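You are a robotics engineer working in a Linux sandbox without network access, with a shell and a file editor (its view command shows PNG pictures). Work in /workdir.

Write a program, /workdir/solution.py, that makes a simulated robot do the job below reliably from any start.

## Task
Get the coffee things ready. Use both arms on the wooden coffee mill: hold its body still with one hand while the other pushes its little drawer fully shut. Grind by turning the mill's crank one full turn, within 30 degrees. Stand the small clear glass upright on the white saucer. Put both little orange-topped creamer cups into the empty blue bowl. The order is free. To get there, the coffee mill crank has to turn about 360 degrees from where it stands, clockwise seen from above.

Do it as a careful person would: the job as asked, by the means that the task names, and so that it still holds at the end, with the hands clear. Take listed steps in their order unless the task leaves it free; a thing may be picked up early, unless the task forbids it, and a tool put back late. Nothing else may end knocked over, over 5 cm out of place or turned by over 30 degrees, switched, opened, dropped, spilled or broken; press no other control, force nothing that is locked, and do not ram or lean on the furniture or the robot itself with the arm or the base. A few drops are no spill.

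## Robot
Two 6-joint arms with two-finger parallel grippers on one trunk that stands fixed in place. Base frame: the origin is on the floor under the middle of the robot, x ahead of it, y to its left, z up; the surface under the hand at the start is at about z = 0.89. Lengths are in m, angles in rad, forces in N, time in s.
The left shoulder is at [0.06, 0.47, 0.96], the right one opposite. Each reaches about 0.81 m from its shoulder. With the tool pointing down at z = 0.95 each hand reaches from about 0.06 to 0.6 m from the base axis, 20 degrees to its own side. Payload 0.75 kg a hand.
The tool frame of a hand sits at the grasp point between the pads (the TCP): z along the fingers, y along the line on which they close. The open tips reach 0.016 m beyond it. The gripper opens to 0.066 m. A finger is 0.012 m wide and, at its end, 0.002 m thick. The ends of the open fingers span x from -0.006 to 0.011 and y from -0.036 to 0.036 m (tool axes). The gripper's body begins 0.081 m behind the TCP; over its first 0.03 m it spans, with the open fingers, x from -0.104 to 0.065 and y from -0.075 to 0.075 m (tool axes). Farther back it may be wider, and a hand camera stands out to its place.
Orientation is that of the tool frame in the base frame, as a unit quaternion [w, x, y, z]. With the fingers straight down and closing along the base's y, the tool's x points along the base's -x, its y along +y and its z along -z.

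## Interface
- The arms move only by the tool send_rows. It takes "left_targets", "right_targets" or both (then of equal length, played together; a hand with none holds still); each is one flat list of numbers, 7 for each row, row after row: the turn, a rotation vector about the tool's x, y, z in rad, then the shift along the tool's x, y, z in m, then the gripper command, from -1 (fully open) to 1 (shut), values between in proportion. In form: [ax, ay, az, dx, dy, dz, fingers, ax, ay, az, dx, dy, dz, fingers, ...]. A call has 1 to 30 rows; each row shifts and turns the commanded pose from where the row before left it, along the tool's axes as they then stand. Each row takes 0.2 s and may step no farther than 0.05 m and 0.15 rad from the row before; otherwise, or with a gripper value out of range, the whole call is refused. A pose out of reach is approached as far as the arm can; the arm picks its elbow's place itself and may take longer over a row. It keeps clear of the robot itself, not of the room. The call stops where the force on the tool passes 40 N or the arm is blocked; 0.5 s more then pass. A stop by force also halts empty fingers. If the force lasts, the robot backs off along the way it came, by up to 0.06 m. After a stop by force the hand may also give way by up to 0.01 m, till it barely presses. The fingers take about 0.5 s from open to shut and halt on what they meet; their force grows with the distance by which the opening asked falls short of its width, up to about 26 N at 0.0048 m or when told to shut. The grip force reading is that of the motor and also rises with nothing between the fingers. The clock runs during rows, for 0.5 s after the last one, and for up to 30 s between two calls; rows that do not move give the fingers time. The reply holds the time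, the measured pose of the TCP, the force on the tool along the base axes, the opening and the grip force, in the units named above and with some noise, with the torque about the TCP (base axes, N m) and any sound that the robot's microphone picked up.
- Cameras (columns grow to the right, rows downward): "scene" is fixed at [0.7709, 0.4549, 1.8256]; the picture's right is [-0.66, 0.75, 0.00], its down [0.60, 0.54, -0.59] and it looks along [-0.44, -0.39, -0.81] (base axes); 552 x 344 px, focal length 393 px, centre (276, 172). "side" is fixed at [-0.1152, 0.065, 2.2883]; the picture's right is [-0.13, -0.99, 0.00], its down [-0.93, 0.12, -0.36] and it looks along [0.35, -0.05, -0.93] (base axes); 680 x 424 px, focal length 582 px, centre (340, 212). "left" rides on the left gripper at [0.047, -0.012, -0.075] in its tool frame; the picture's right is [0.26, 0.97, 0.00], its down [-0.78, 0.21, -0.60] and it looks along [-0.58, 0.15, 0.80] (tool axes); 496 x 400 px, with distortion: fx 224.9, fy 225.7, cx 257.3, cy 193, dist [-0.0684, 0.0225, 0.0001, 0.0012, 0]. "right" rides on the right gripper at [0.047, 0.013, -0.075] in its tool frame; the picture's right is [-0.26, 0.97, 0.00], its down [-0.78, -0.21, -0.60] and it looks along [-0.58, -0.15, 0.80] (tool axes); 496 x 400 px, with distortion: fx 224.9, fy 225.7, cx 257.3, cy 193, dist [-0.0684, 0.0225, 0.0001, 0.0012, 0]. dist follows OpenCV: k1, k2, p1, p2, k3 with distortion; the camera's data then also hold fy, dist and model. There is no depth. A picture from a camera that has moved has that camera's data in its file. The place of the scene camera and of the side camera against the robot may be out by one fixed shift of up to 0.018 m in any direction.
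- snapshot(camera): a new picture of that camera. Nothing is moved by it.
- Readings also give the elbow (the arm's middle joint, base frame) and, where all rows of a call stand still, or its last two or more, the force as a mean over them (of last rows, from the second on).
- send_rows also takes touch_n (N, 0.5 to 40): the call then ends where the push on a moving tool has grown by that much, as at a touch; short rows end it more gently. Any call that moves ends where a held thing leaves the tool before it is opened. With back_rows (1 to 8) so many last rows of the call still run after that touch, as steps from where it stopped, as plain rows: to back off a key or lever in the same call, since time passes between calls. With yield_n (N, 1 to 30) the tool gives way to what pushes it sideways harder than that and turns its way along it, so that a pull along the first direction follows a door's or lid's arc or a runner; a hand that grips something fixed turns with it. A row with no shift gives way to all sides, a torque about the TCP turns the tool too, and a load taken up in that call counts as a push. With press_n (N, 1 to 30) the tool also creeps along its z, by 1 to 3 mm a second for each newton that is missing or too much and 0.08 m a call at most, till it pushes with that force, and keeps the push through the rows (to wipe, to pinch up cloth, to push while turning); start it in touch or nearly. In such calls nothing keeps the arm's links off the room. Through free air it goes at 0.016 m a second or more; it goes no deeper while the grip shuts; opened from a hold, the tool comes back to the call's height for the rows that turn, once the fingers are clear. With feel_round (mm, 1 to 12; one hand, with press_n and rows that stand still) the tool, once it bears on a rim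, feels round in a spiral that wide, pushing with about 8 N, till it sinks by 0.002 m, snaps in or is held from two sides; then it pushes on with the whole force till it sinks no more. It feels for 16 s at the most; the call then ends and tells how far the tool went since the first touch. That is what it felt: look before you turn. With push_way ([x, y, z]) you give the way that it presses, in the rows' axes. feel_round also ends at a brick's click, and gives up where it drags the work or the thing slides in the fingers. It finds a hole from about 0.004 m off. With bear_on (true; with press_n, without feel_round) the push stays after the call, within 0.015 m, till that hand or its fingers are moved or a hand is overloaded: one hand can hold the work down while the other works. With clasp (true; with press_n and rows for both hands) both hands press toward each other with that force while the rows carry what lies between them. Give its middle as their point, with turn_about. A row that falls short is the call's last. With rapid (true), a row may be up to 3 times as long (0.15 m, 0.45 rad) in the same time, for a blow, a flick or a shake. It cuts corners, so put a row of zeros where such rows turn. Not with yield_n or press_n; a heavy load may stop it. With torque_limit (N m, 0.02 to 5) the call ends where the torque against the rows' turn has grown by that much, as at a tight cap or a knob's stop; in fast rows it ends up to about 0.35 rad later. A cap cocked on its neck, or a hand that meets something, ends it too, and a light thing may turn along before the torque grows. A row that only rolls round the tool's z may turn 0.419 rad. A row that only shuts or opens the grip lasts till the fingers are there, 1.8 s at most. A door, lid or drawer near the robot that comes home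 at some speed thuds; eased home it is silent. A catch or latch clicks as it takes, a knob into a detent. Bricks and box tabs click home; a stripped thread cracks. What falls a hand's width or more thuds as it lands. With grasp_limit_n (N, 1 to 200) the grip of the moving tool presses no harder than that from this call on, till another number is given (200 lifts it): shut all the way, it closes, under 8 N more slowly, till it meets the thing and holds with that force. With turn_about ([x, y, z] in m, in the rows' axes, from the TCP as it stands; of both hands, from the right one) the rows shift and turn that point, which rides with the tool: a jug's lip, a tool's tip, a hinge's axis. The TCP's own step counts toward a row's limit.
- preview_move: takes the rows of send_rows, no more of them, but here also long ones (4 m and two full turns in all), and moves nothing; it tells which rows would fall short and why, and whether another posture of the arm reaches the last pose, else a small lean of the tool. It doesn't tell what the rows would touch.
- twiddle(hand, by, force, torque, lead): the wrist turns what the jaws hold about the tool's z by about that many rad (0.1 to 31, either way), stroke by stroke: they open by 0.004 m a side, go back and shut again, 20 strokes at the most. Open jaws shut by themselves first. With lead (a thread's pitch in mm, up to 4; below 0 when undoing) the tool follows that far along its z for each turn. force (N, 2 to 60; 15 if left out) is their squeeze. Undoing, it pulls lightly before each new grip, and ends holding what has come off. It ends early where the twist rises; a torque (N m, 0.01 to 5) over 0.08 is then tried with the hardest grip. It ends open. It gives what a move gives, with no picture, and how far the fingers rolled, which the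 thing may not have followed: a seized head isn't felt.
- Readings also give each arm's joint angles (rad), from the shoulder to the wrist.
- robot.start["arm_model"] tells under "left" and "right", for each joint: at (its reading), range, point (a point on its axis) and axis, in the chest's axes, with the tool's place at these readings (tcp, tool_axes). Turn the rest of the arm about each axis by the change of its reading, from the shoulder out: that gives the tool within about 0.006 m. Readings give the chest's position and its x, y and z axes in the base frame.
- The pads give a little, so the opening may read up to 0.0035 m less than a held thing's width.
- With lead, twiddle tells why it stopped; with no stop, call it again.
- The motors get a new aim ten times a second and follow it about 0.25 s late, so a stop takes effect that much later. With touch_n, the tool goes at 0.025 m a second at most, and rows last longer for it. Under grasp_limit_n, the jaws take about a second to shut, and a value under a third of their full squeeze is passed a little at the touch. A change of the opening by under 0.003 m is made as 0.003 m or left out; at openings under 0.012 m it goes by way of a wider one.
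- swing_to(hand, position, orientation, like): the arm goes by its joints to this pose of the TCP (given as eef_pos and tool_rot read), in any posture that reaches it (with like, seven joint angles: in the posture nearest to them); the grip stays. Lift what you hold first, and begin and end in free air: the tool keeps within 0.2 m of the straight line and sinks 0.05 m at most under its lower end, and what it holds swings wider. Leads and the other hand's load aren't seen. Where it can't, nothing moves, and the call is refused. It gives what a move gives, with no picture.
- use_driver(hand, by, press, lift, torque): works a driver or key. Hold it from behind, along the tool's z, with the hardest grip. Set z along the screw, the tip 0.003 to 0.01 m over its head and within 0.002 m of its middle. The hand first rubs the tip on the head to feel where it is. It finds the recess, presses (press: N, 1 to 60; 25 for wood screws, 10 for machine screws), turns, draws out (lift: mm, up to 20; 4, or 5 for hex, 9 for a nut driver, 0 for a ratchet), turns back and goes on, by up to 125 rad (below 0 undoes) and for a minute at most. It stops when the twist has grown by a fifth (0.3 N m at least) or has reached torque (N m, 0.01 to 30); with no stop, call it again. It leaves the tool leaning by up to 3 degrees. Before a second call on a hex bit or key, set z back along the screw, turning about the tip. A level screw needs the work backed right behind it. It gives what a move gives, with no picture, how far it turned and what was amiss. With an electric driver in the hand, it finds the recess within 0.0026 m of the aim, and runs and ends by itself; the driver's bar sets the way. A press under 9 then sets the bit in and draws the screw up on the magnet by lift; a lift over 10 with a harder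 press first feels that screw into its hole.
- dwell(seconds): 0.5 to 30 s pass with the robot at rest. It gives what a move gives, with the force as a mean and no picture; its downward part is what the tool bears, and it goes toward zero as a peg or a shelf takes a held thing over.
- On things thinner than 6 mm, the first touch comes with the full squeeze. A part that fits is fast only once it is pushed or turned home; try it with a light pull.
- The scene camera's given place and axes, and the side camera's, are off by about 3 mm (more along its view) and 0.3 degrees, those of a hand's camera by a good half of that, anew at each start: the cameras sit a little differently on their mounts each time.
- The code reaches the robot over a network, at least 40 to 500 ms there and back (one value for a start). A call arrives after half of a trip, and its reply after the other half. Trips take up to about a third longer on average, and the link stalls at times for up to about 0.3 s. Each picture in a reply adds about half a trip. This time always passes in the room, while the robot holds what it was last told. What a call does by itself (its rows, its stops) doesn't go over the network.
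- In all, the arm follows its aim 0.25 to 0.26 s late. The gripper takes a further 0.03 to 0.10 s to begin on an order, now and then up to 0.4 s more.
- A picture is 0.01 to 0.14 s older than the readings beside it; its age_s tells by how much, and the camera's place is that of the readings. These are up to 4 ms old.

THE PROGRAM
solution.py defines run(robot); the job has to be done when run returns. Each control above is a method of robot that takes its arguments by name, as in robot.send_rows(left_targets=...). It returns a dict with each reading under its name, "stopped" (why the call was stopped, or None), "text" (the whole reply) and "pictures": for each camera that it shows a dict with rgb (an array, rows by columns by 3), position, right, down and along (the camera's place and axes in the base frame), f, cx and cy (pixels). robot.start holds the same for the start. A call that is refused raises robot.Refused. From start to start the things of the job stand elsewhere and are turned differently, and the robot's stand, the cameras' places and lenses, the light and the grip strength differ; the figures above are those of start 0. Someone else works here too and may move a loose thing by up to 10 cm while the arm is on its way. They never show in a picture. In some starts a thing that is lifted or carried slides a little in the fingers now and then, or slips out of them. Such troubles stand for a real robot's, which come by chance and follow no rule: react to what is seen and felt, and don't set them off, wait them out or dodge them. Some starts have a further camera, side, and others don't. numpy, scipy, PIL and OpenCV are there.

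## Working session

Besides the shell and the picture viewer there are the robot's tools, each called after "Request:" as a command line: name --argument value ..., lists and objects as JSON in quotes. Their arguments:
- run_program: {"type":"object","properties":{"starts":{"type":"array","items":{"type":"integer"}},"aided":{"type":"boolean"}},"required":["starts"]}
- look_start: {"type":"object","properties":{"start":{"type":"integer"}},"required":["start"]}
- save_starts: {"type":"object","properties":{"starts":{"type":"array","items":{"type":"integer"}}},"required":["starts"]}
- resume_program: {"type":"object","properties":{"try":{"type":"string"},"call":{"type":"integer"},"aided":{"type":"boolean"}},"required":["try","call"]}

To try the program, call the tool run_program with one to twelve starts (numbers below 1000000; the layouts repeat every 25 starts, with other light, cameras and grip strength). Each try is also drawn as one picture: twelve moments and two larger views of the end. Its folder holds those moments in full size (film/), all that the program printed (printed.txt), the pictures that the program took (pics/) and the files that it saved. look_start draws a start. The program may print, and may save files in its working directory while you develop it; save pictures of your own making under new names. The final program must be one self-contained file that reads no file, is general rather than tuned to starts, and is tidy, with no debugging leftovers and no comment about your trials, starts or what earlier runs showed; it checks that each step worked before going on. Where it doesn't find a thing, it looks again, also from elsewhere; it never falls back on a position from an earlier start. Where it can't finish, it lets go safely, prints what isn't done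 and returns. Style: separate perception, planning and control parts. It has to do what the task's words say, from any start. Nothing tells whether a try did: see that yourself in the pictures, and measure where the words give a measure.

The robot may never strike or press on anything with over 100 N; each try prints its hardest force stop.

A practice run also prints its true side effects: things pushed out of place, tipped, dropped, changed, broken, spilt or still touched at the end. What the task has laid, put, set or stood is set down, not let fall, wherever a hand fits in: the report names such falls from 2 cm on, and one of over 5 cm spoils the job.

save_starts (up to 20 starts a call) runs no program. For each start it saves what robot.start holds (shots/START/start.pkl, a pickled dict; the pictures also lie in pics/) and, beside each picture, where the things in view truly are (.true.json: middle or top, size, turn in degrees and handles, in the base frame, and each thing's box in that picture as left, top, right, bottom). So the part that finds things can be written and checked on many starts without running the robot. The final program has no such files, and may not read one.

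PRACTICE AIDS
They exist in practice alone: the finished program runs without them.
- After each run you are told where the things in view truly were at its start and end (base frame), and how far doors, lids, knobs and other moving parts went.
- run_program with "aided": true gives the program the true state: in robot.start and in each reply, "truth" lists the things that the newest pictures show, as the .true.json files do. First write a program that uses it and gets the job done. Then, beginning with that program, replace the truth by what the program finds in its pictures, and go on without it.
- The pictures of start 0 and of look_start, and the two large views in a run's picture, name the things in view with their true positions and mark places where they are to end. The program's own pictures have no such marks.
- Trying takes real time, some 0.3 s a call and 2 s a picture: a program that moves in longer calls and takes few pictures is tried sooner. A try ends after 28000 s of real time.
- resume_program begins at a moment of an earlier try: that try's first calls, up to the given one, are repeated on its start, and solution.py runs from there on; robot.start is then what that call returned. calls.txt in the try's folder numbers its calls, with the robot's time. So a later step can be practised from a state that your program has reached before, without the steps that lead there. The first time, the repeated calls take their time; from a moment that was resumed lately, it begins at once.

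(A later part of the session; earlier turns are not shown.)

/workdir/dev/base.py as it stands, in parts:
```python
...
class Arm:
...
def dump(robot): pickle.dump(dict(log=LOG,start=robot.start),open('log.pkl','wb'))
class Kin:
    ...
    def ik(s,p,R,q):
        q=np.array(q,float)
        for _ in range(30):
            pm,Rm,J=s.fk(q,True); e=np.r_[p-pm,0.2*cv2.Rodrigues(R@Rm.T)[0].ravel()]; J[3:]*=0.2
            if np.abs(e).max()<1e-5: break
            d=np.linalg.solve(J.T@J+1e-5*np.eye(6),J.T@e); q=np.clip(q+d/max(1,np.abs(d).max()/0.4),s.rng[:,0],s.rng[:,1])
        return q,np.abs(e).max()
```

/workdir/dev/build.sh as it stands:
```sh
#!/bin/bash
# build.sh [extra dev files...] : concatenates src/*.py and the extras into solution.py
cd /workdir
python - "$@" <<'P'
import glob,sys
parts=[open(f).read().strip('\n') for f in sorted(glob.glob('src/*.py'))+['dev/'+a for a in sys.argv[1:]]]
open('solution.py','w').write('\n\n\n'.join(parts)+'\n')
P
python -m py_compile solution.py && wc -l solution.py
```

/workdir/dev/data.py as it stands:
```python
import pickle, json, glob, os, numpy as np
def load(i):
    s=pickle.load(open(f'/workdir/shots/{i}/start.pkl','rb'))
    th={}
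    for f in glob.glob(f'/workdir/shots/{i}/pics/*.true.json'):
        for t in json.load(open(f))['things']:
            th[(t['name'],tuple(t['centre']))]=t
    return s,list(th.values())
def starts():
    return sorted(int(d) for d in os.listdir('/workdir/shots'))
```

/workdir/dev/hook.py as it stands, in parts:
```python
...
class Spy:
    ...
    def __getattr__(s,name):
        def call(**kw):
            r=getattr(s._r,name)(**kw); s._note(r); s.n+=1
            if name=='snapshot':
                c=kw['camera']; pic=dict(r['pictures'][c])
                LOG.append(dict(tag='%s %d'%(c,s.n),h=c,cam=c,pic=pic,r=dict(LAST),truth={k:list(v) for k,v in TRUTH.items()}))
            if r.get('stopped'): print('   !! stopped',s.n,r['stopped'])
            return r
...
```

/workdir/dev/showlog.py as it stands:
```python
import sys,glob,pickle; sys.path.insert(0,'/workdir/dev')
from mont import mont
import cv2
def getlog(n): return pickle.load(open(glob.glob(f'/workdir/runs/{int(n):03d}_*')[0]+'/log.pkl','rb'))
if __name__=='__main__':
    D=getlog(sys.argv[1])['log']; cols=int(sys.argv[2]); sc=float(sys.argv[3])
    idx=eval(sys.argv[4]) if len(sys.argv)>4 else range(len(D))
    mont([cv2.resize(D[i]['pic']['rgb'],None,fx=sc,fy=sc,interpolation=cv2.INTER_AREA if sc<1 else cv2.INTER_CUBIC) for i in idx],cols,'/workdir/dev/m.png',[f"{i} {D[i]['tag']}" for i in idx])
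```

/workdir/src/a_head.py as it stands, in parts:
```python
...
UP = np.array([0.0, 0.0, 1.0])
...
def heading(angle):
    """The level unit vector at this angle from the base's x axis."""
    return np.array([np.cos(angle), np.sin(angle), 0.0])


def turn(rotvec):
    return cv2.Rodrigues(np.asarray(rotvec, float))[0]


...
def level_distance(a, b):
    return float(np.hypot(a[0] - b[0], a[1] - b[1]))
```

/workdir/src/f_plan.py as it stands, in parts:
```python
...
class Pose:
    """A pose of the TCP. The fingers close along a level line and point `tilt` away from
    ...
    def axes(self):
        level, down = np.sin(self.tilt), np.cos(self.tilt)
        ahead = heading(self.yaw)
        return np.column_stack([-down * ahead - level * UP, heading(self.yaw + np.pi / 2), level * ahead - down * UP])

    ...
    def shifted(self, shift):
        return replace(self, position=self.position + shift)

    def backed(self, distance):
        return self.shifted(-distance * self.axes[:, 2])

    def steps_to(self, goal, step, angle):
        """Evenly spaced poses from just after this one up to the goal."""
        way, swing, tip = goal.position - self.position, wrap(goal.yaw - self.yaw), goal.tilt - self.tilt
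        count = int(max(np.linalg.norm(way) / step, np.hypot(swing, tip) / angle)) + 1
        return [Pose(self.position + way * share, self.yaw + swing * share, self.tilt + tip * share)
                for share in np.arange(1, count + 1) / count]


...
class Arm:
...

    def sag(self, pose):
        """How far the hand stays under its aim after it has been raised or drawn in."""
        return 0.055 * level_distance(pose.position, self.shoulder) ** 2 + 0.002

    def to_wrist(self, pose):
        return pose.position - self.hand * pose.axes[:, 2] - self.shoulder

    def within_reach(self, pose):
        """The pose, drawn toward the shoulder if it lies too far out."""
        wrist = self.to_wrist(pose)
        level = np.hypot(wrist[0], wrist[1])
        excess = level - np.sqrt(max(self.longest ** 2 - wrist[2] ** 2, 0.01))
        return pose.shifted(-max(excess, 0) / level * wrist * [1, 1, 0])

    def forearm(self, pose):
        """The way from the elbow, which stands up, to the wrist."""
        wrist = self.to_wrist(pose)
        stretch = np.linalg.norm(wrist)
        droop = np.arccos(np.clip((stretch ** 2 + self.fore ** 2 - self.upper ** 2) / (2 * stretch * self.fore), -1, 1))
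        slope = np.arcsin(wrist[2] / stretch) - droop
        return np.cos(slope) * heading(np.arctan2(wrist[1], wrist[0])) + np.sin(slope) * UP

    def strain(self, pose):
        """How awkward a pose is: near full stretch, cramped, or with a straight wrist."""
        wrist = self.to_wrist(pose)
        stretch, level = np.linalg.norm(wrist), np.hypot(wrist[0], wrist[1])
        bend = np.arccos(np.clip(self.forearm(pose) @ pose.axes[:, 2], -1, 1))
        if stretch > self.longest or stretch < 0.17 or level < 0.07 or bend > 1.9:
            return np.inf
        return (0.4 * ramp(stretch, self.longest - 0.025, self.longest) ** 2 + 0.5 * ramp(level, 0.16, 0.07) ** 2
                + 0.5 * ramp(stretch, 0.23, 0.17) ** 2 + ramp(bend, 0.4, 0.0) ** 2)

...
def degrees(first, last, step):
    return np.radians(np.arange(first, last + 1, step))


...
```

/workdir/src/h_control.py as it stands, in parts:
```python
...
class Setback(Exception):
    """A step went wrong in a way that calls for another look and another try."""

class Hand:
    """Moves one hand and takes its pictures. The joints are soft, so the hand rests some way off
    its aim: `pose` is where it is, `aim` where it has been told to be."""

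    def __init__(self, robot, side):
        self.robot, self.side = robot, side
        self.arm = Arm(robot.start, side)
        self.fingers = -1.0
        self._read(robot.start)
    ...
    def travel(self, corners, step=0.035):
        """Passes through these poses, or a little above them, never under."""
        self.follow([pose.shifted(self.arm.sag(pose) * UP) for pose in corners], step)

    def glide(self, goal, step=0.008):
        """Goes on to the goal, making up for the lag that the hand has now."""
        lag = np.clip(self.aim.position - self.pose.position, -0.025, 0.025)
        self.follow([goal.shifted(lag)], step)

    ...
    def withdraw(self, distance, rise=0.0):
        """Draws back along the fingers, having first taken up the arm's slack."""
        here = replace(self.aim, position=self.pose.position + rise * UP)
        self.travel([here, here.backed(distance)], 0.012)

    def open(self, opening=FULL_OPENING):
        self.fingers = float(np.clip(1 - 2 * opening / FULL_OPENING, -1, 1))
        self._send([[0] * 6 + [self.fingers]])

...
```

```bash
cd /workdir; tail -4 runs/010_start8/calls.txt | cut -c1-400; cat > dev/t12.py <<'E'
from lib import *
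import base
L=pickle.load(open(glob.glob('/workdir/runs/010_start1/log.pkl')[0],'rb'))
K={s:base.Kin(L['start'],s) for s in('left','right')}; A={s:Arm(L['start'],s) for s in K}
rows=[]
for d in L['D']:
    s=d['side']; q=np.array(d['r'][s+'_joint angles'])[base.Kin.J]
    P=[Pose(*x) for x in d['path']]
    qa,e=K[s].ik(P[-1].position,P[-1].axes,q); qb,_=K[s].ik(P[-2].position,P[-2].axes,qa); q0=qb
    for p in P[-3::-1]: q0,_=K[s].ik(p.position,p.axes,q0)
    w=A[s].to_wrist(P[-1])
    rows.append(dict(s=s,lag=np.degrees(q-qa),dq=np.degrees(qa-q0),last=np.degrees(qa-qb),p=P[-1],err=np.array(d['r'][s+'_eef_pos'])-P[-1].position,F=d['r'][s+'_wrist_force'],st=np.linalg.norm(w),r=level_distance(P[-1].position,A[s].shoulder),qa=qa))
pickle.dump([{k:(v if k!='p' else (v.position,v.yaw,v.tilt)) for k,v in r.items()} for r in rows],open('lag.pkl','wb'))
for r in rows[:48]: print('r %.2f st %.3f'%(r['r'],r['st']),'dq',' '.join('%6.1f'%x for x in r['dq']),'| lag',' '.join('%5.2f'%x for x in r['lag']),'| err',(r['err']*1e3).round(0),'F %.0f'%np.linalg.norm(r['F']))
print(sorted([(round(float(np.linalg.norm(r['F']))),round(float(r['st']),3)) for r in rows])[-12:])
E
cd dev; python t12.py
```

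```text
198 211.6 s send_rows
199 213.2 s send_rows
200 213.9 s send_rows
201 215.5 s send_rows
r 0.30 st 0.347 dq   -7.2   -3.1   30.5   -7.5  -45.7   23.2 | lag -0.06  0.30 -0.92  0.79  0.70 -0.99 | err [ 1. -2.  3.] F 9
r 0.30 st 0.347 dq    0.0    0.0    0.0    0.0    0.0    0.0 | lag -0.18  0.30 -0.64  0.39  0.30 -0.47 | err [2. 0. 2.] F 10
r 0.30 st 0.345 dq   -0.1    0.4    0.4   -0.0   -0.8   -0.0 | lag -0.07 -0.07 -0.56  0.29  0.37 -0.47 | err [ 1. -0.  3.] F 9
r 0.30 st 0.343 dq   -0.1    0.4    0.4   -0.0   -0.8   -0.0 | lag  0.04 -0.22 -0.70  0.31  0.38 -0.47 | err [ 1. -1.  5.] F 8
r 0.31 st 0.338 dq   -0.3    1.0    1.0   -0.1   -2.0    0.0 | lag  0.15 -0.41 -0.58  0.31  0.52 -0.30 | err [ 1. -1.  5.] F 8
r 0.31 st 0.334 dq   -0.3    1.1    1.0   -0.1   -2.0    0.0 | lag  0.07 -0.39 -0.57  0.38  0.51 -0.31 | err [ 1. -1.  5.] F 8
r 0.31 st 0.321 dq    0.0    1.2    3.0   -0.4   -4.1    0.7 | lag  0.07 -0.37 -0.56  0.43  0.39 -0.49 | err [ 1. -1.  5.] F 8
r 0.31 st 0.308 dq    0.0    1.5    2.8   -0.5   -4.2    0.8 | lag  0.01 -0.39 -0.41  0.46  0.21 -0.59 | err [ 1. -1.  4.] F 8
r 0.44 st 0.430 dq  -12.2    7.3  -29.1   40.8   -0.4  -69.1 | lag -0.01 -0.48  0.53 -0.17  0.18  0.05 | err [-3. -1. -1.] F 16
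r 0.44 st 0.430 dq    0.0    0.0    0.0    0.0    0.0    0.0 | lag -0.13 -0.48  0.53  0.23  0.18 -0.18 | err [-3. -1. -0.] F 14
r 0.46 st 0.430 dq    1.4    2.5   -0.2    0.1   -2.8   -0.1 | lag -0.35 -0.45  0.60  0.24  0.58 -0.28 | err [-4.  1. -2.] F 15
r 0.47 st 0.432 dq    1.3    2.7   -0.4    0.2   -2.6   -0.1 | lag -0.58 -0.42  0.76  0.44  0.53 -0.50 | err [-4.  2. -2.] F 15
r 0.47 st 0.429 dq   -0.0    0.1    0.7    0.4   -0.6   -0.6 | lag -0.35 -0.39 -0.03  0.29  0.48 -0.30 | err [-2.  1.  3.] F 6
r 0.47 st 0.427 dq   -0.0    0.1    0.7    0.5   -0.6   -0.6 | lag -0.29 -0.37 -0.41  0.24  0.54 -0.14 | err [-1.  1.  5.] F 8
r 0.48 st 0.431 dq   -1.5    0.9   -1.0    1.1    0.9   -1.7 | lag -0.02 -0.32  0.63  0.27 -0.09 -0.28 | err [-2. -1. -2.] F 16
r 0.48 st 0.435 dq   -1.4    1.0   -1.1    1.0    0.9   -1.6 | lag  0.15 -0.37  0.88  0.22 -0.34 -0.21 | err [-2. -2. -3.] F 17
r 0.44 st 0.524 dq   17.2    8.3  -28.2  -33.0   43.7   40.2 | lag -0.19 -0.34  0.62  0.14 -0.34 -0.32 | err [-1.  2. -1.] F 21
r 0.44 st 0.524 dq    0.0    0.0    0.0    0.0    0.0    0.0 | lag -0.19 -0.17  0.22  0.08  0.05 -0.21 | err [-1.  2. -0.] F 21
r 0.44 st 0.520 dq    0.1    0.1    1.7   -0.0   -1.8   -0.0 | lag -0.20 -0.07 -0.98 -0.02  0.70 -0.19 | err [-0.  1.  5.] F 10
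r 0.44 st 0.515 dq    0.1    0.2    1.6   -0.0   -1.8   -0.0 | lag -0.26 -0.09 -0.94 -0.01  0.67 -0.18 | err [-0.  2.  5.] F 9
r 0.44 st 0.514 dq    1.5   -0.3    0.4   -0.4   -0.1    1.4 | lag -0.18  0.22 -0.54 -0.03  0.54 -0.25 | err [0. 1. 1.] F 13
r 0.44 st 0.513 dq    1.5   -0.2    0.3   -0.4   -0.1    1.5 | lag -0.28  0.46 -0.74  0.07  0.54 -0.39 | err [ 1.  2. -0.] F 8
r 0.44 st 0.520 dq   -0.0    0.4   -2.4   -0.0    2.0    0.1 | lag -0.05  0.10  0.29 -0.04 -0.01 -0.28 | err [-0.  1. -3.] F 18
r 0.44 st 0.527 dq   -0.0    0.4   -2.5   -0.0    2.1    0.1 | lag -0.05 -0.06  0.09 -0.03  0.01 -0.22 | err [-1.  1. -1.] F 21
r 0.43 st 0.338 dq  -16.7  -16.0   53.0   53.7  -61.8  -62.9 | lag  0.34  1.25 -0.96 -1.95  0.77  1.51 | err [ 3. -2. -5.] F 15
r 0.43 st 0.338 dq    0.0    0.0    0.0    0.0    0.0    0.0 | lag  0.34  1.25 -0.56 -0.75  0.49  0.88 | err [ 3. -2. -7.] F 14
r 0.43 st 0.340 dq   -0.7    0.3   -0.3    0.4    0.5   -0.8 | lag  0.37  0.92 -0.21 -0.79 -0.06  1.01 | err [ 2. -1. -6.] F 6
r 0.44 st 0.341 dq   -0.7    0.3   -0.4    0.4    0.5   -0.8 | lag  0.16  0.58  0.15 -0.62 -0.03  0.69 | err [-0. -1. -6.] F 4
r 0.43 st 0.340 dq    0.7   -0.3    0.4   -0.4   -0.5    0.8 | lag -0.26  0.92 -0.21 -0.27  0.51  0.32 | err [ 1.  1. -6.] F 5
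r 0.43 st 0.338 dq    0.7   -0.3    0.3   -0.4   -0.5    0.8 | lag -0.06  1.25 -0.56 -0.35  0.49  0.42 | err [ 3.  1. -6.] F 13
r 0.43 st 0.349 dq    0.0   -1.5   -2.6   -6.3    2.5    7.0 | lag  0.05  1.43  0.43 -0.21 -0.13  0.25 | err [  1.   1. -14.] F 9
r 0.43 st 0.361 dq    0.0   -1.2   -2.8   -5.1    2.8    5.9 | lag  0.05  1.37  0.67  0.10 -0.20 -0.10 | err [  1.   1. -15.] F 11
r 0.45 st 0.366 dq   13.0    9.5   -1.0  -26.3   -6.0   31.6 | lag -0.45 -0.56  0.53  1.06  0.52 -0.85 | err [-4.  1. -1.] F 14
r 0.45 st 0.366 dq    0.0    0.0    0.0    0.0    0.0    0.0 | lag -0.16 -0.45  0.53  0.15  0.46 -0.16 | err [-3.  1. -1.] F 12
r 0.43 st 0.348 dq   -0.2   -3.6    4.0    0.6   -0.4   -0.8 | lag  0.06  1.41 -0.54 -0.26  0.22  0.41 | err [ 2. -0. -8.] F 15
r 0.41 st 0.331 dq   -0.3   -3.7    3.9    0.5   -0.1   -0.7 | lag  0.20  1.45 -0.40  0.14  0.07  0.12 | err [ 3. -2. -8.] F 15
r 0.40 st 0.329 dq   -0.6   -3.7    0.6   -1.2    3.1    1.1 | lag  0.32  1.23 -0.38  0.13 -0.37  0.03 | err [ 4. -2. -5.] F 14
r 0.38 st 0.328 dq   -0.6   -3.6    0.3   -0.9    3.3    0.8 | lag  0.17  1.15 -0.26  0.43 -0.39 -0.38 | err [ 3. -1. -5.] F 15
r 0.38 st 0.327 dq    0.9   -0.2    0.1   -1.1   -0.2    1.6 | lag -0.15  0.91 -0.29  0.23 -0.11 -0.12 | err [ 2.  1. -4.] F 14
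r 0.38 st 0.326 dq    0.9   -0.2    0.1   -1.1   -0.2    1.6 | lag -0.01  0.96 -0.32  0.12  0.09  0.05 | err [ 2.  1. -4.] F 15
r 0.39 st 0.400 dq  -13.5   -2.1  -17.6    0.6   17.1   -0.7 | lag  0.21  0.73  1.04  0.25 -0.39 -0.27 | err [  1.  -1. -12.] F 9
r 0.39 st 0.400 dq    0.0    0.0    0.0    0.0    0.0    0.0 | lag  0.09  0.73  0.76  0.36 -0.27 -0.27 | err [  1.  -1. -10.] F 8
r 0.39 st 0.416 dq    0.0    0.2   -4.0   -0.8    3.7    1.3 | lag -0.02  0.54  1.14  0.55 -0.56 -0.73 | err [  1.  -1. -10.] F 11
r 0.39 st 0.432 dq    0.0    0.4   -4.2   -0.7    3.7    1.1 | lag -0.02  0.10  0.95  0.26 -0.34 -0.21 | err [-0. -0. -7.] F 11
r 0.39 st 0.430 dq   -0.1   -0.7    0.6    0.1    0.1   -0.1 | lag  0.07  0.83  0.32  0.20 -0.24 -0.14 | err [ 3.  0. -7.] F 6
r 0.39 st 0.427 dq   -0.1   -0.7    0.6    0.1    0.1   -0.1 | lag  0.16  1.05 -0.18  0.15 -0.31 -0.06 | err [ 5.  0. -5.] F 15
r 0.39 st 0.444 dq    0.0    0.7   -4.5   -0.6    3.7    1.0 | lag -0.13  0.35  0.80  0.48 -0.26 -0.48 | err [ 1. -0. -8.] F 12
r 0.39 st 0.461 dq    0.0    0.9   -4.8   -0.5    3.7    1.0 | lag -0.13 -0.48  0.85  0.38 -0.24 -0.25 | err [-2. -0. -2.] F 17
[(31, 0.557), (31, 0.574), (31, 0.579), (31, 0.579), (32, 0.58), (32, 0.596), (32, 0.597), (33, 0.582), (34, 0.582), (35, 0.586), (35, 0.589), (35, 0.594)]
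```

View /workdir/runs/010_start8/film/11_216s.png

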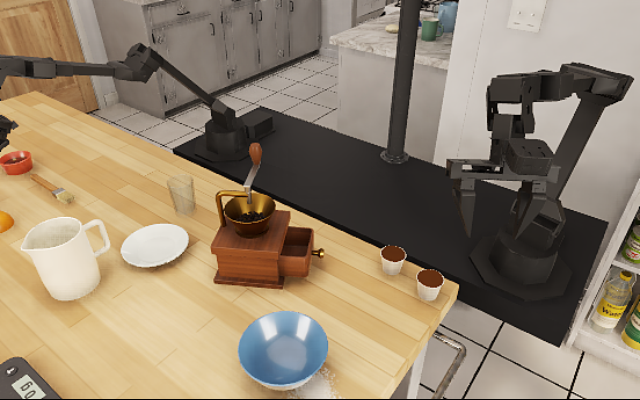

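```bash
cd /workdir/dev; cat > t13.py <<'E'
from lib import *
R=pickle.load(open('lag.pkl','rb')); L=pickle.load(open('/workdir/runs/010_start1/log.pkl','rb')); A={s:Arm(L['start'],s) for s in('left','right')}
for r in R:
    a=A[r['s']]; p=Pose(*r['p']); w=a.to_wrist(p); u=w[:2]/np.linalg.norm(w[:2]); r['xw']=w[:2]@u; r['xe']=r['xw']-a.fore*a.forearm(p)[:2]@u; r['xt']=(p.position-a.shoulder)[:2]@u
for j,name in ((0,'base'),(1,'shoulder'),(2,'elbow'),(3,'roll'),(4,'pitch')):
  for sg in (1,-1):
    for s in ('left','right'):
      S=[r for r in R if r['s']==s and r['dq'][j]*sg>(1.0 if j!=2 else 1.5) and r['last'][j]*sg>0 and np.abs(r['dq']).max()<12]
      X=np.array([[1,(r['xw']+.3*r['xe']+.3*r['xt'])/1.45 if j<2 else r['xt']-r['xe']] for r in S]); y=np.array([r['lag'][j] for r in S])
      c=np.linalg.lstsq(X,y,rcond=None)[0]; print(name,sg,s,len(S),'mean %.2f'%y.mean(),'fit',c.round(2),'sd %.2f'%np.std(y-X@c),'x range',X[:,1].min().round(2),X[:,1].max().round(2))
for lo,hi in ((.3,.45),(.45,.5),(.5,.53),(.53,.55),(.55,.57),(.57,.58),(.58,.59),(.59,.6)):
    F=[np.linalg.norm(r['F']) for r in R if lo<r['st']<=hi]; print(lo,hi,len(F),np.percentile(F,[50,90,100]).round(0) if F else '')
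print()
for r in R:
    if r['st']>.57 and r['r']>.64: print('r %.2f z %.2f st %.3f'%(r['r'],r['p'][0][2],r['st']),'dq',' '.join('%6.1f'%x for x in r['dq'][[1,2,4]]),'| lag',' '.join('%5.2f'%x for x in r['lag'][[1,2,4]]),'| err',(r['err']*1e3).round(0),'F',r['F'])
E
python t13.py | head -90
```

```text
base 1 left 14 mean -0.17 fit [ 0.01 -0.49] sd 0.17 x range 0.2 0.56
base 1 right 6 mean -0.38 fit [  3.19 -18.94] sd 0.05 x range 0.18 0.2
base -1 left 2 mean 0.06 fit [-10.94  32.08] sd 0.00 x range 0.34 0.35
base -1 right 8 mean 0.11 fit [-0.16  0.79] sd 0.15 x range 0.2 0.5
shoulder 1 left 20 mean -0.27 fit [-0.98  1.76] sd 0.14 x range 0.22 0.56
shoulder 1 right 12 mean -0.13 fit [-1.31  3.19] sd 0.20 x range 0.2 0.52
shoulder -1 left 16 mean 1.49 fit [0.33 3.38] sd 0.35 x range 0.25 0.55
shoulder -1 right 17 mean 1.50 fit [-0.37  5.39] sd 0.13 x range 0.18 0.52
elbow 1 left 16 mean -0.63 fit [-1.77  3.06] sd 0.23 x range 0.34 0.47
elbow 1 right 15 mean -0.59 fit [ 0.1  -1.76] sd 0.35 x range 0.34 0.45
elbow -1 left 25 mean 0.61 fit [-1.41  5.19] sd 0.21 x range 0.34 0.44
elbow -1 right 8 mean 0.68 fit [ 1.4  -1.74] sd 0.33 x range 0.37 0.45
roll 1 left 7 mean 0.37 fit [-12.71  31.19] sd 0.37 x range 0.39 0.43
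roll 1 right 6 mean 0.06 fit [-1.03  2.67] sd 0.26 x range 0.37 0.44
roll -1 left 13 mean 0.57 fit [-0.35  2.13] sd 0.92 x range 0.39 0.47
roll -1 right 4 mean 0.43 fit [-9.82 25.61] sd 0.09 x range 0.39 0.42
pitch 1 left 30 mean -0.07 fit [ 1.14 -3.11] sd 0.16 x range 0.34 0.47
pitch 1 right 8 mean -0.22 fit [ 0.5  -1.81] sd 0.22 x range 0.37 0.42
pitch -1 left 19 mean 0.56 fit [ 0.83 -0.76] sd 0.18 x range 0.34 0.43
pitch -1 right 15 mean 0.36 fit [-0.79  2.91] sd 0.26 x range 0.34 0.45
0.3 0.45 112 [13. 16. 19.]
0.45 0.5 27 [17. 21. 22.]
0.5 0.53 35 [20. 22. 23.]
0.53 0.55 23 [17. 25. 27.]
0.55 0.57 7 [28. 30. 31.]
0.57 0.58 9 [28. 31. 31.]
0.58 0.59 11 [28. 35. 35.]
0.59 0.6 13 [22. 32. 35.]

r 0.65 z 1.07 st 0.579 dq   62.7  -75.1    6.5 | lag -0.21  0.85 -0.12 | err [-2.  0. -5.] F [-26.4, 3.0, -11.0]
r 0.65 z 1.07 st 0.579 dq    0.0    0.0    0.0 | lag  0.36 -0.12  0.40 | err [-0. -0. -4.] F [-29.1, 3.4, -9.5]
```

```bash
cd /workdir/dev; cat > t14.py <<'E'
from lib import *
from scipy.optimize import least_squares
R=pickle.load(open('lag.pkl','rb')); L=pickle.load(open('/workdir/runs/010_start1/log.pkl','rb')); A={s:Arm(L['start'],s) for s in('left','right')}
def joints(a,p):
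    w=a.to_wrist(p); b=np.arctan2(w[1],w[0]); u=heading(b); f=a.forearm(p); e=w-a.fore*f
    up=np.arctan2(e[2],e@u); fo=np.arctan2(f[2],f@u)
    return np.array([b,up,fo-up]),e@u,w@u,(p.position-a.shoulder)@u
seq=[]
for d,r in zip(L['D'],R): seq.append((d['side'],[joints(A[d['side']],Pose(*x)) for x in d['path']],np.array([r['lag'][0],-r['lag'][1],-r['lag'][2]]),np.abs(r['dq']).max()))
def sim(c,j):
    out=[];prev=None
    for s,path,lag,big in seq:
        if s!=prev: q=np.degrees(path[0][0][j]); prev=s
        for ang,xe,xw,xt in path:
            a=np.degrees(ang[j]); t=[0,xw*(1-c[4]-c[5])+c[4]*xe+c[5]*xt,(xw-xe)*(1-c[5])+c[5]*(xt-xe)][j]
            mid=-(c[0]+c[1]*t); half=c[2]+c[3]*t
            q=np.clip(q,a+mid-half,a+mid+half)
        if big<12: out.append(q-a-(lag[j] if j else lag[0]))
    return np.array(out)
for j in range(3):
    f=least_squares(lambda c:np.r_[sim(c,j),.05*c[4:],.02*c[:4]],[0,1,.3,1,.1,.1],loss='soft_l1',f_scale=.2); print(j,f.x.round(2),'res',np.percentile(np.abs(sim(f.x,j)),[50,90,100]).round(2))
    for fix in ([0,0],[0,1]):
        g=least_squares(lambda c:np.r_[sim(np.r_[c,fix],j),.02*c],[0,1,.3,1],loss='soft_l1',f_scale=.2); print('   ',fix,g.x.round(2),np.percentile(np.abs(sim(np.r_[g.x,fix],j)),[50,90,100]).round(2))
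E
python t14.py
```

```text
0 [ 0.01  0.   -0.01  0.    0.    0.  ] res [0.15 0.33 0.81]
    [0, 0] [ 0.01  0.   -0.01  0.  ] [0.15 0.33 0.81]
    [0, 1] [ 0.01  0.   -0.01  0.  ] [0.15 0.33 0.81]
1 [0.31 3.72 0.76 1.74 0.99 0.24] res [0.13 0.29 0.5 ]
    [0, 0] [-0.62  3.54  0.33  1.65] [0.13 0.33 0.55]
    [0, 1] [-0.98  3.53  0.1   1.75] [0.15 0.35 0.64]
2 [-0.62  1.26  0.18  0.57 -0.    2.38] res [0.18 0.48 0.94]
    [0, 0] [ 0.63 -1.94  1.1  -2.01] [0.2  0.49 1.16]
    [0, 1] [-1.17  3.1  -0.02  1.29] [0.19 0.48 0.95]
```

```bash
cd /workdir; python - <<'E'
s=open('src/f_plan.py').read()
a=s.index('    def sag(self'); b=s.index('    def to_wrist')
s=s[:a]+s[b:]
s=s.replace('''    def strain(self, pose):''','''    def elbow(self, pose):
        """The elbow's place, from the shoulder."""
        return self.to_wrist(pose) - self.fore * self.forearm(pose)

    def strain(self, pose):''')
open('src/f_plan.py','w').write(s)
s=open('src/h_control.py').read()
a=s.index('class Hand:'); b=s.index('    def glide(')
s=s[:a]+'''class Slack:
    """The soft shoulder and elbow stay behind their commands: by their load, and by their
    friction against the way they last turned. This adds as much to each command."""

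    def __init__(self, arm, pose):
        self.arm = arm
        self.angles = self._angles(pose)
        self.ways = np.zeros(2)

    def _angles(self, pose):
        """How far the upper arm is raised, and the forearm against it."""
        wrist = self.arm.to_wrist(pose)
        out = heading(np.arctan2(wrist[1], wrist[0]))
        upper, fore = (np.arctan2(link[2], link @ out) for link in (self.arm.elbow(pose), self.arm.forearm(pose)))
        return np.array([upper, fore - upper])

    def command(self, pose):
        """The position and axes to ask for, so that the hand comes to this pose next."""
        angles = self._angles(pose)
        self.ways = np.clip(self.ways + (angles - self.angles) / 0.002, -1, 1)
        self.angles = angles
        wrist = self.arm.to_wrist(pose)
        out = np.hypot(wrist[0], wrist[1])
        leads = np.radians([3.5 * out - 0.6, 0] + self.ways * [1.5 * out + 0.3, 0.5])
        axis = heading(np.arctan2(wrist[1], wrist[0]) - np.pi / 2)
        lever = pose.position - self.arm.shoulder
        shift = np.cross(axis, leads[0] * lever + leads[1] * (lever - self.arm.elbow(pose)))
        return pose.position + shift, turn(axis * leads.sum()) @ pose.axes


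class Hand:
    """Moves one hand and takes its pictures. `aim` is where it is meant to be, `pose` where it is."""

    def __init__(self, robot, side):
        self.robot, self.side = robot, side
        self.arm = Arm(robot.start, side)
        self.fingers = -1.0
        self._read(robot.start)
        self._start_afresh()
        self.slack = Slack(self.arm, self.pose)

    def _read(self, reply):
        w, *vector = reply[f"{self.side}_tool_rot"]
        self.axes = Rotation.from_quat([*vector, w]).as_matrix()
        yaw = np.arctan2(-self.axes[0, 1], self.axes[1, 1])
        tilt = np.arctan2(self.axes[:, 2] @ heading(yaw), -self.axes[2, 2])
        self.pose = Pose(np.array(reply[f"{self.side}_eef_pos"]), yaw, tilt)
        self.opening = reply[f"{self.side}_gripper_width"]

    def _start_afresh(self):
        self.aim, self._commanded = self.pose, (self.pose.position, self.axes)

    def _send(self, rows, **options):
        reply = self.robot.send_rows(**{f"{self.side}_targets": [float(x) for row in rows for x in row]}, **options)
        self._read(reply)
        if reply["stopped"]:
            self._start_afresh()
            raise Setback(f"the {self.side} hand was stopped: {reply['stopped']}")

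    def _rows_to(self, position, axes):
        start, start_axes = self._commanded
        self._commanded = position, axes
        rotation = Rotation.from_matrix(start_axes.T @ axes).as_rotvec()
        count = int(max(np.linalg.norm(rotation) / 0.145, np.linalg.norm(position - start) / 0.049)) + 1
        return [[*rotation / count, *(position - start) @ start_axes @ turn(rotation * row / count) / count, self.fingers]
                for row in range(count)]

    def follow(self, corners, step=0.035):
        """Goes through these poses, by this step in each row of 0.2 s."""
        rows = []
        for corner in corners:
            for pose in self.aim.steps_to(corner, step, min(4 * step, 0.12)):
                self.aim = self.arm.within_reach(pose)
                rows += self._rows_to(*self.slack.command(self.aim))
        for first in range(0, len(rows), 30):
            self._send(rows[first:first + 30])

'''+s[b:]
s=s.replace("self.travel([here, here.backed(distance)], 0.012)","self.follow([here, here.backed(distance)], 0.012)").replace("-0.025, 0.025","-0.012, 0.012")
open('src/h_control.py','w').write(s)
E
cat > dev/e7.py <<'E'
def run(robot):
    robot=Spy(robot); rng=np.random.default_rng(int(abs(robot.start['pictures']['scene']['position'][0])*1e4)); D=[]
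    for side,sg,zmin in (('left',1,.96),('right',-1,1.06)):
        h=Hand(robot,side); n=0
        def go(p,step):
            stop=0
            try: h.follow([p],step)
            except Setback: stop=1
            D.append([sg,step,level_distance(p.position,h.arm.shoulder),p.position[2],np.linalg.norm(h.arm.to_wrist(p)),*(h.pose.position-p.position)*1e3,np.linalg.norm(LAST[side+'_wrist_force']),stop,*h.slack.ways])
        while n<(12 if side=='left' else 8):
            b=sg*rng.uniform(0,.25); r=rng.uniform(.27,.76) if n%2 else rng.uniform(.62,.76)
            p=Pose(h.arm.shoulder*[1,1,0]+r*heading(b)+rng.uniform(zmin,1.15)*UP,b+rng.uniform(-.4,.4),rng.uniform(.2,1.15))
            if h.arm.strain(p)>.5: continue
            n+=1; go(p,.035)
            for k in range(3):
                d=[UP,-UP,p.axes[:,2],-p.axes[:,2],p.axes[:,1],-p.axes[:,1],heading(b),-heading(b)][rng.integers(8)]*rng.choice([.004,.01,.02])
                for j in range(2):
                    q=h.aim.shifted(d)
                    if h.arm.strain(q)<1 and q.position[2]>zmin-.02: go(q,.008)
    D=np.array(D); np.save('D.npy',D)
    for sg in (1,-1):
      for lo,hi in ((.2,.5),(.5,.62),(.62,.8)):
        S=D[(D[:,0]==sg)&(D[:,2]>lo)&(D[:,2]<=hi)&(D[:,9]==0)]
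        if len(S): print(sg,lo,len(S),'mean',S[:,5:8].mean(0).round(1),'sd',S[:,5:8].std(0).round(1),'max',np.abs(S[:,5:8]).max(0).round(1),'z up/down',[S[S[:,10]*w>.9,7].mean().round(1) for w in(1,-1) if (S[:,10]*w>.9).any()],'Fmax',S[:,8].max().round())
    print('stops',D[D[:,9]>0].round(3))
E
dev/build.sh hook.py e7.py
```

```text
904 solution.py
```

Request:
run_program --starts '[8,12,20]' --aided true

```text
start 8: the program ran to its end; ended at 154 s after 134 calls; force stops 3, the hardest at 40 N; side effects: none; picture: runs/011_start8/film.png
truly, at the start (base frame, m): hand coffee mill middle [0.45, 0.03, 0.981], turned -150.0 degrees; coffee mill drawer middle [0.416, 0.089, 0.924], slid to 0.06 (shut 0.0, open 0.08); coffee mill crank middle [0.4, 0.001, 1.103], turned to -0.0 degrees (shut 0.0, open 360.0); small glass middle [0.42, -0.229, 0.935], turned -157.0 degrees; saucer middle [0.55, -0.17, 0.902], turned -90.0 degrees; creamer cup middle [0.314, 0.359, 0.911], turned 11.0 degrees; cereal bowl middle [0.607, 0.243, 0.92], turned -152.0 degrees; creamer cup middle [0.295, 0.268, 0.911], turned -121.0 degrees; basting brush middle [0.565, -0.586, 0.897], turned 90.0 degrees
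truly, at the end (base frame, m): hand coffee mill middle [0.45, 0.03, 0.981], turned -150.0 degrees; coffee mill drawer middle [0.416, 0.089, 0.924], slid to 0.06 (shut 0.0, open 0.08); coffee mill crank middle [0.4, 0.001, 1.103], turned to -0.0 degrees (shut 0.0, open 360.0); small glass middle [0.42, -0.229, 0.935], turned -157.0 degrees; saucer middle [0.55, -0.17, 0.902], turned -90.0 degrees; creamer cup middle [0.314, 0.359, 0.911], turned 11.0 degrees; cereal bowl middle [0.607, 0.243, 0.92], turned -152.0 degrees; creamer cup middle [0.295, 0.268, 0.911], turned -121.0 degrees; orange half middle [0.72, -0.54, 0.908], turned 90.0 degrees; basting brush middle [0.565, -0.586, 0.897], turned 90.0 degrees; orange half middle [0.72, -0.63, 0.908], turned 90.0 degrees; cream jug middle [0.694, -0.22, 0.955], turned -90.0 degrees; citrus press ram middle [0.97, -0.58, 1.127], slid to 0.0 (shut 0.0, open 0.06); butter churn crank middle [0.99, -0.366, 1.111], turned to -0.0 degrees (shut 0.0, open 360.0); probe thermometer middle [0.77, 0.288, 0.899], turned 90.0 degrees; butter churn lid middle [1.003, -0.32, 1.047], turned to -0.0 degrees (shut 0.0, open 100.0)
truly, parts that move: coffee mill drawer slides from 0 (shut) to 80 (open) mm: 60 at the start, 60 to 60 on the way, 60 at the end; coffee mill crank turns from 0 (shut) to 360 (open) degrees: -0 at the start, -0 to -0 on the way, -0 at the end; thermometer button slides from 0 (shut) to 4 (open) mm: -0 at the start, -0 to -0 on the way, -0 at the end; citrus press ram slides from 0 (shut) to 60 (open) mm: 0 at the start, 0 to 0 on the way, 0 at the end; butter churn crank turns from 0 (shut) to 360 (open) degrees: -0 at the start, -0 to -0 on the way, -0 at the end; butter churn lid turns from 0 (shut) to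 100 (open) degrees: -0 at the start, -0 to -0 on the way, -0 at the end; churn paddle turns from 0 (shut) to 360 (open) degrees: -0 at the start, -0 to -0 on the way, -0 at the end
   !! stopped 88 stopped in row 2 (right hand): the force on the tool passed its limit at 40 N (the readings are from after the stop); the commanded pose is now the measured one
   !! stopped 89 stopped in row 2 (right hand): the force on the tool passed its limit at 40 N (the readings are from after the stop); the commanded pose is now the measured one
   !! stopped 111 stopped in row 1 (right hand): the force on the tool passed its limit at 40 N (the readings are from after the stop); the commanded pose is now the measured one
1 0.2 23 mean [ 1.5 -0.1 -2.4] sd [1.1 0.8 1.2] max [4.6 1.7 4.5] z up/down [np.float64(-2.8), np.float64(-1.0)] Fmax 17.0
1 0.5 22 mean [ 1.1  0.  -2. ] sd [1.1 1.5 2.5] max [3.4 3.3 5.3] z up/down [np.float64(-3.1), np.float64(2.0)] Fmax 28.0
1 0.62 37 mean [ 0.5  0.2 -0.2] sd [1.6 1.3 3.9] max [3.3 3.4 7.9] z up/down [np.float64(-5.0), np.float64(2.5)] Fmax 35.0
-1 0.2 13 mean [-0.9  0.3  2.9] sd [2.2 1.4 1.8] max [4.7 2.5 5.9] z up/down [np.float64(2.7), np.float64(3.4)] Fmax 33.0
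-1 0.5 12 mean [-0.4  0.1  3.1] sd [2.3 0.9 2.1] max [4.3 1.9 6.2] z up/down [np.float64(3.0), np.float64(3.9)] Fmax 33.0
-1 0.62 24 mean [-1.2 -0.4  5. ] sd [2.9 1.4 3.6] max [ 7.6  3.5 12.8] z up/down [np.float64(4.8), np.float64(5.0)] Fmax 40.0
stops [[-1.     0.008  0.722  1.069  0.588  3.079  0.96  -4.899 34.906  1.     1.    -1.   ]
 [-1.     0.008  0.716  1.069  0.585  4.076 -0.74  -4.415 34.734  1.     1.    -1.   ]
 [-1.     0.008  0.67   1.109  0.59   5.493 -0.22  -1.47   2.907  1.     1.    -1.   ]]

start 12: the program ran to its end; ended at 191 s after 136 calls; force stops 0; side effects: none; picture: runs/011_start12/film.png
truly, at the start (base frame, m): hand coffee mill middle [0.45, 0.022, 0.981], turned -150.0 degrees; coffee mill drawer middle [0.416, 0.081, 0.924], slid to 0.06 (shut 0.0, open 0.08); coffee mill crank middle [0.4, -0.007, 1.103], turned to -0.0 degrees (shut 0.0, open 360.0); small glass middle [0.401, -0.282, 0.935], turned -159.0 degrees; saucer middle [0.55, -0.178, 0.902], turned -90.0 degrees; creamer cup middle [0.404, 0.313, 0.911], turned 175.0 degrees; cereal bowl middle [0.643, 0.142, 0.92], turned -177.0 degrees; creamer cup middle [0.307, 0.198, 0.911], turned 36.0 degrees; basting brush middle [0.565, -0.636, 0.897], turned 90.0 degrees
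truly, at the end (base frame, m): hand coffee mill middle [0.45, 0.022, 0.981], turned -150.0 degrees; coffee mill drawer middle [0.416, 0.081, 0.924], slid to 0.06 (shut 0.0, open 0.08); coffee mill crank middle [0.4, -0.007, 1.103], turned to -0.0 degrees (shut 0.0, open 360.0); small glass middle [0.401, -0.282, 0.935], turned -159.0 degrees; saucer middle [0.55, -0.178, 0.902], turned -90.0 degrees; creamer cup middle [0.404, 0.313, 0.911], turned 175.0 degrees; cereal bowl middle [0.643, 0.142, 0.92], turned -177.0 degrees; creamer cup middle [0.307, 0.198, 0.911], turned 36.0 degrees; basting brush middle [0.565, -0.636, 0.897], turned 90.0 degrees; orange half middle [0.72, -0.59, 0.908], turned 90.0 degrees; cream jug middle [0.694, -0.228, 0.955], turned -90.0 degrees; orange half middle [0.72, -0.68, 0.908], turned 90.0 degrees; oil dish middle [0.565, -0.81, 0.908], turned 90.0 degrees
truly, parts that move: coffee mill drawer slides from 0 (shut) to 80 (open) mm: 60 at the start, 60 to 60 on the way, 60 at the end; coffee mill crank turns from 0 (shut) to 360 (open) degrees: -0 at the start, -0 to -0 on the way, -0 at the end; thermometer button slides from 0 (shut) to 4 (open) mm: -0 at the start, -0 to -0 on the way, -0 at the end; citrus press ram slides from 0 (shut) to 60 (open) mm: 0 at the start, 0 to 0 on the way, 0 at the end; butter churn crank turns from 0 (shut) to 360 (open) degrees: -0 at the start, -0 to -0 on the way, -0 at the end; butter churn lid turns from 0 (shut) to 100 (open) degrees: -0 at the start, -0 to -0 on the way, -0 at the end; churn paddle turns from 0 (shut) to 360 (open) degrees: -0 at the start, -0 to -0 on the way, -0 at the end
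1 0.2 34 mean [-1.2 -0.  -0.8] sd [1.1 1.2 1. ] max [2.9 2.3 2.7] z up/down [np.float64(-1.4), np.float64(-0.6)] Fmax 18.0
1 0.5 8 mean [-0.9 -2.2 -1.4] sd [0.9 0.5 2. ] max [2.3 3.3 4.2] z up/down [np.float64(-3.4), np.float64(0.4)] Fmax 25.0
1 0.62 38 mean [-0.5 -0.2 -1. ] sd [0.8 1.8 3. ] max [2.9 4.  6.1] z up/down [np.float64(-4.7), np.float64(1.2)] Fmax 39.0
-1 0.2 28 mean [-0.6 -0.3 -1.5] sd [0.9 0.9 1.7] max [2.3 2.2 4.4] z up/down [np.float64(-2.6), np.float64(0.5)] Fmax 18.0
-1 0.62 28 mean [-0.4  0.5  0.1] sd [1.  1.4 3. ] max [3.  2.7 4.7] z up/down [np.float64(-2.9), np.float64(2.4)] Fmax 33.0
stops []

start 20: the program ran to its end; ended at 184 s after 125 calls; force stops 1, the hardest at 40 N; side effects: none; picture: runs/011_start20/film.png
truly, at the start (base frame, m): hand coffee mill middle [0.45, 0.026, 0.981], turned -150.0 degrees; coffee mill drawer middle [0.416, 0.085, 0.924], slid to 0.06 (shut 0.0, open 0.08); coffee mill crank middle [0.4, -0.003, 1.103], turned to -0.0 degrees (shut 0.0, open 360.0); small glass middle [0.304, -0.195, 0.935], turned 19.0 degrees; saucer middle [0.522, -0.155, 0.902], turned -89.0 degrees; creamer cup middle [0.391, 0.321, 0.911], turned 17.0 degrees; cereal bowl middle [0.554, 0.226, 0.92], turned -72.0 degrees; creamer cup middle [0.288, 0.17, 0.911], turned -21.0 degrees; basting brush middle [0.565, -0.636, 0.897], turned 90.0 degrees
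truly, at the end (base frame, m): hand coffee mill middle [0.45, 0.026, 0.981], turned -150.0 degrees; coffee mill drawer middle [0.416, 0.085, 0.924], slid to 0.06 (shut 0.0, open 0.08); coffee mill crank middle [0.4, -0.003, 1.103], turned to -0.0 degrees (shut 0.0, open 360.0); small glass middle [0.304, -0.195, 0.935], turned 19.0 degrees; saucer middle [0.522, -0.155, 0.902], turned -89.0 degrees; creamer cup middle [0.391, 0.321, 0.911], turned 17.0 degrees; cereal bowl middle [0.554, 0.226, 0.92], turned -72.0 degrees; creamer cup middle [0.288, 0.17, 0.911], turned -21.0 degrees; basting brush middle [0.565, -0.636, 0.897], turned 90.0 degrees; orange half middle [0.72, -0.59, 0.908], turned 90.0 degrees; orange half middle [0.72, -0.68, 0.908], turned 90.0 degrees; oil dish middle [0.565, -0.81, 0.908], turned 90.0 degrees; cream jug middle [0.694, -0.224, 0.955], turned -90.0 degrees
truly, parts that move: coffee mill drawer slides from 0 (shut) to 80 (open) mm: 60 at the start, 60 to 60 on the way, 60 at the end; coffee mill crank turns from 0 (shut) to 360 (open) degrees: -0 at the start, -0 to -0 on the way, -0 at the end; thermometer button slides from 0 (shut) to 4 (open) mm: -0 at the start, -0 to -0 on the way, -0 at the end; butter churn crank turns from 0 (shut) to 360 (open) degrees: -0 at the start, -0 to -0 on the way, -0 at the end; butter churn lid turns from 0 (shut) to 100 (open) degrees: -0 at the start, -0 to -0 on the way, -0 at the end; churn paddle turns from 0 (shut) to 360 (open) degrees: -0 at the start, -0 to -0 on the way, -0 at the end
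   !! stopped 47 stopped in row 3 (left hand): the force on the tool passed its limit at 40 N (the readings are from after the stop); the commanded pose is now the measured one
1 0.2 28 mean [-0.5  1.5 -0.9] sd [1.  1.4 1.5] max [2.6 4.1 4.5] z up/down [np.float64(-1.5), np.float64(0.2)] Fmax 18.0
1 0.5 13 mean [ 0.7  0.5 -1. ] sd [1.  0.7 2.1] max [2.5 1.5 4.6] z up/down [np.float64(-2.2), np.float64(0.3)] Fmax 34.0
1 0.62 33 mean [0.8 1.4 1.5] sd [1.2 1.7 4.7] max [3.4 4.  9.2] z up/down [np.float64(-1.5), np.float64(3.9)] Fmax 37.0
-1 0.2 19 mean [-1.3  1.6 -2.4] sd [0.9 0.9 1. ] max [2.7 3.  3.6] z up/down [np.float64(-3.1), np.float64(-1.6)] Fmax 19.0
-1 0.5 9 mean [-1.1  1.5 -2.6] sd [0.9 1.6 1.6] max [2.6 3.2 4.4] z up/down [np.float64(-3.6), np.float64(-1.4)] Fmax 35.0
-1 0.62 22 mean [-0.6  0.6 -2.3] sd [0.9 1.5 2.7] max [2.3 3.  6. ] z up/down [np.float64(-4.7), np.float64(0.1)] Fmax 38.0
stops [[  1.      0.035   0.312   1.108   0.43  397.036 129.241 -90.301  24.197   1.      1.     -1.   ]]
```

```bash
cd /workdir
cat > dev/e8.py <<'E'
def run(robot):
    robot=Spy(robot)
    for side,sg,zs in (('left',1,(.96,1.12)),('right',-1,(1.12,))):
        h=Hand(robot,side); b=sg*.12
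        for z in zs:
            def P(s):
                t=1.0; wz=z+h.arm.hand*np.cos(t)-.96
                return Pose(h.arm.shoulder*[1,1,0]+(np.sqrt(s*s-wz*wz)+h.arm.hand*np.sin(t))*heading(b)+z*UP,b,t)
            def go(s,step):
                for k in range(6):
                    try: h.follow([P(s)],step); return k
                    except Setback: pass
                return 9
            go(.54,.03); out=[]
            for s in (.55,.56,.57,.58,.585,.59,.597,.59,.585,.58,.57,.56,.55):
                k=go(s,.002); out.append('%d:%.0f%s'%(s*1e3,np.linalg.norm(LAST[side+'_wrist_force']),'!'*k))
            print(side,z,*out); out=[]
            for step in (.004,.008,.02):
                for s in (.575,.585,.595): out.append((step,s,go(s,step),go(.54,step)))
            print('   ',[o for o in out if o[2] or o[3]])
E
sed -i "s/if r.get('stopped'): print/if r.get('stopped') and not QUIET: print/; s/^LOG=\[\];/QUIET=False; LOG=[];/" dev/hook.py; sed -i '1i QUIET=True' dev/e8.py; dev/build.sh hook.py e8.py
```

```text
900 solution.py
```

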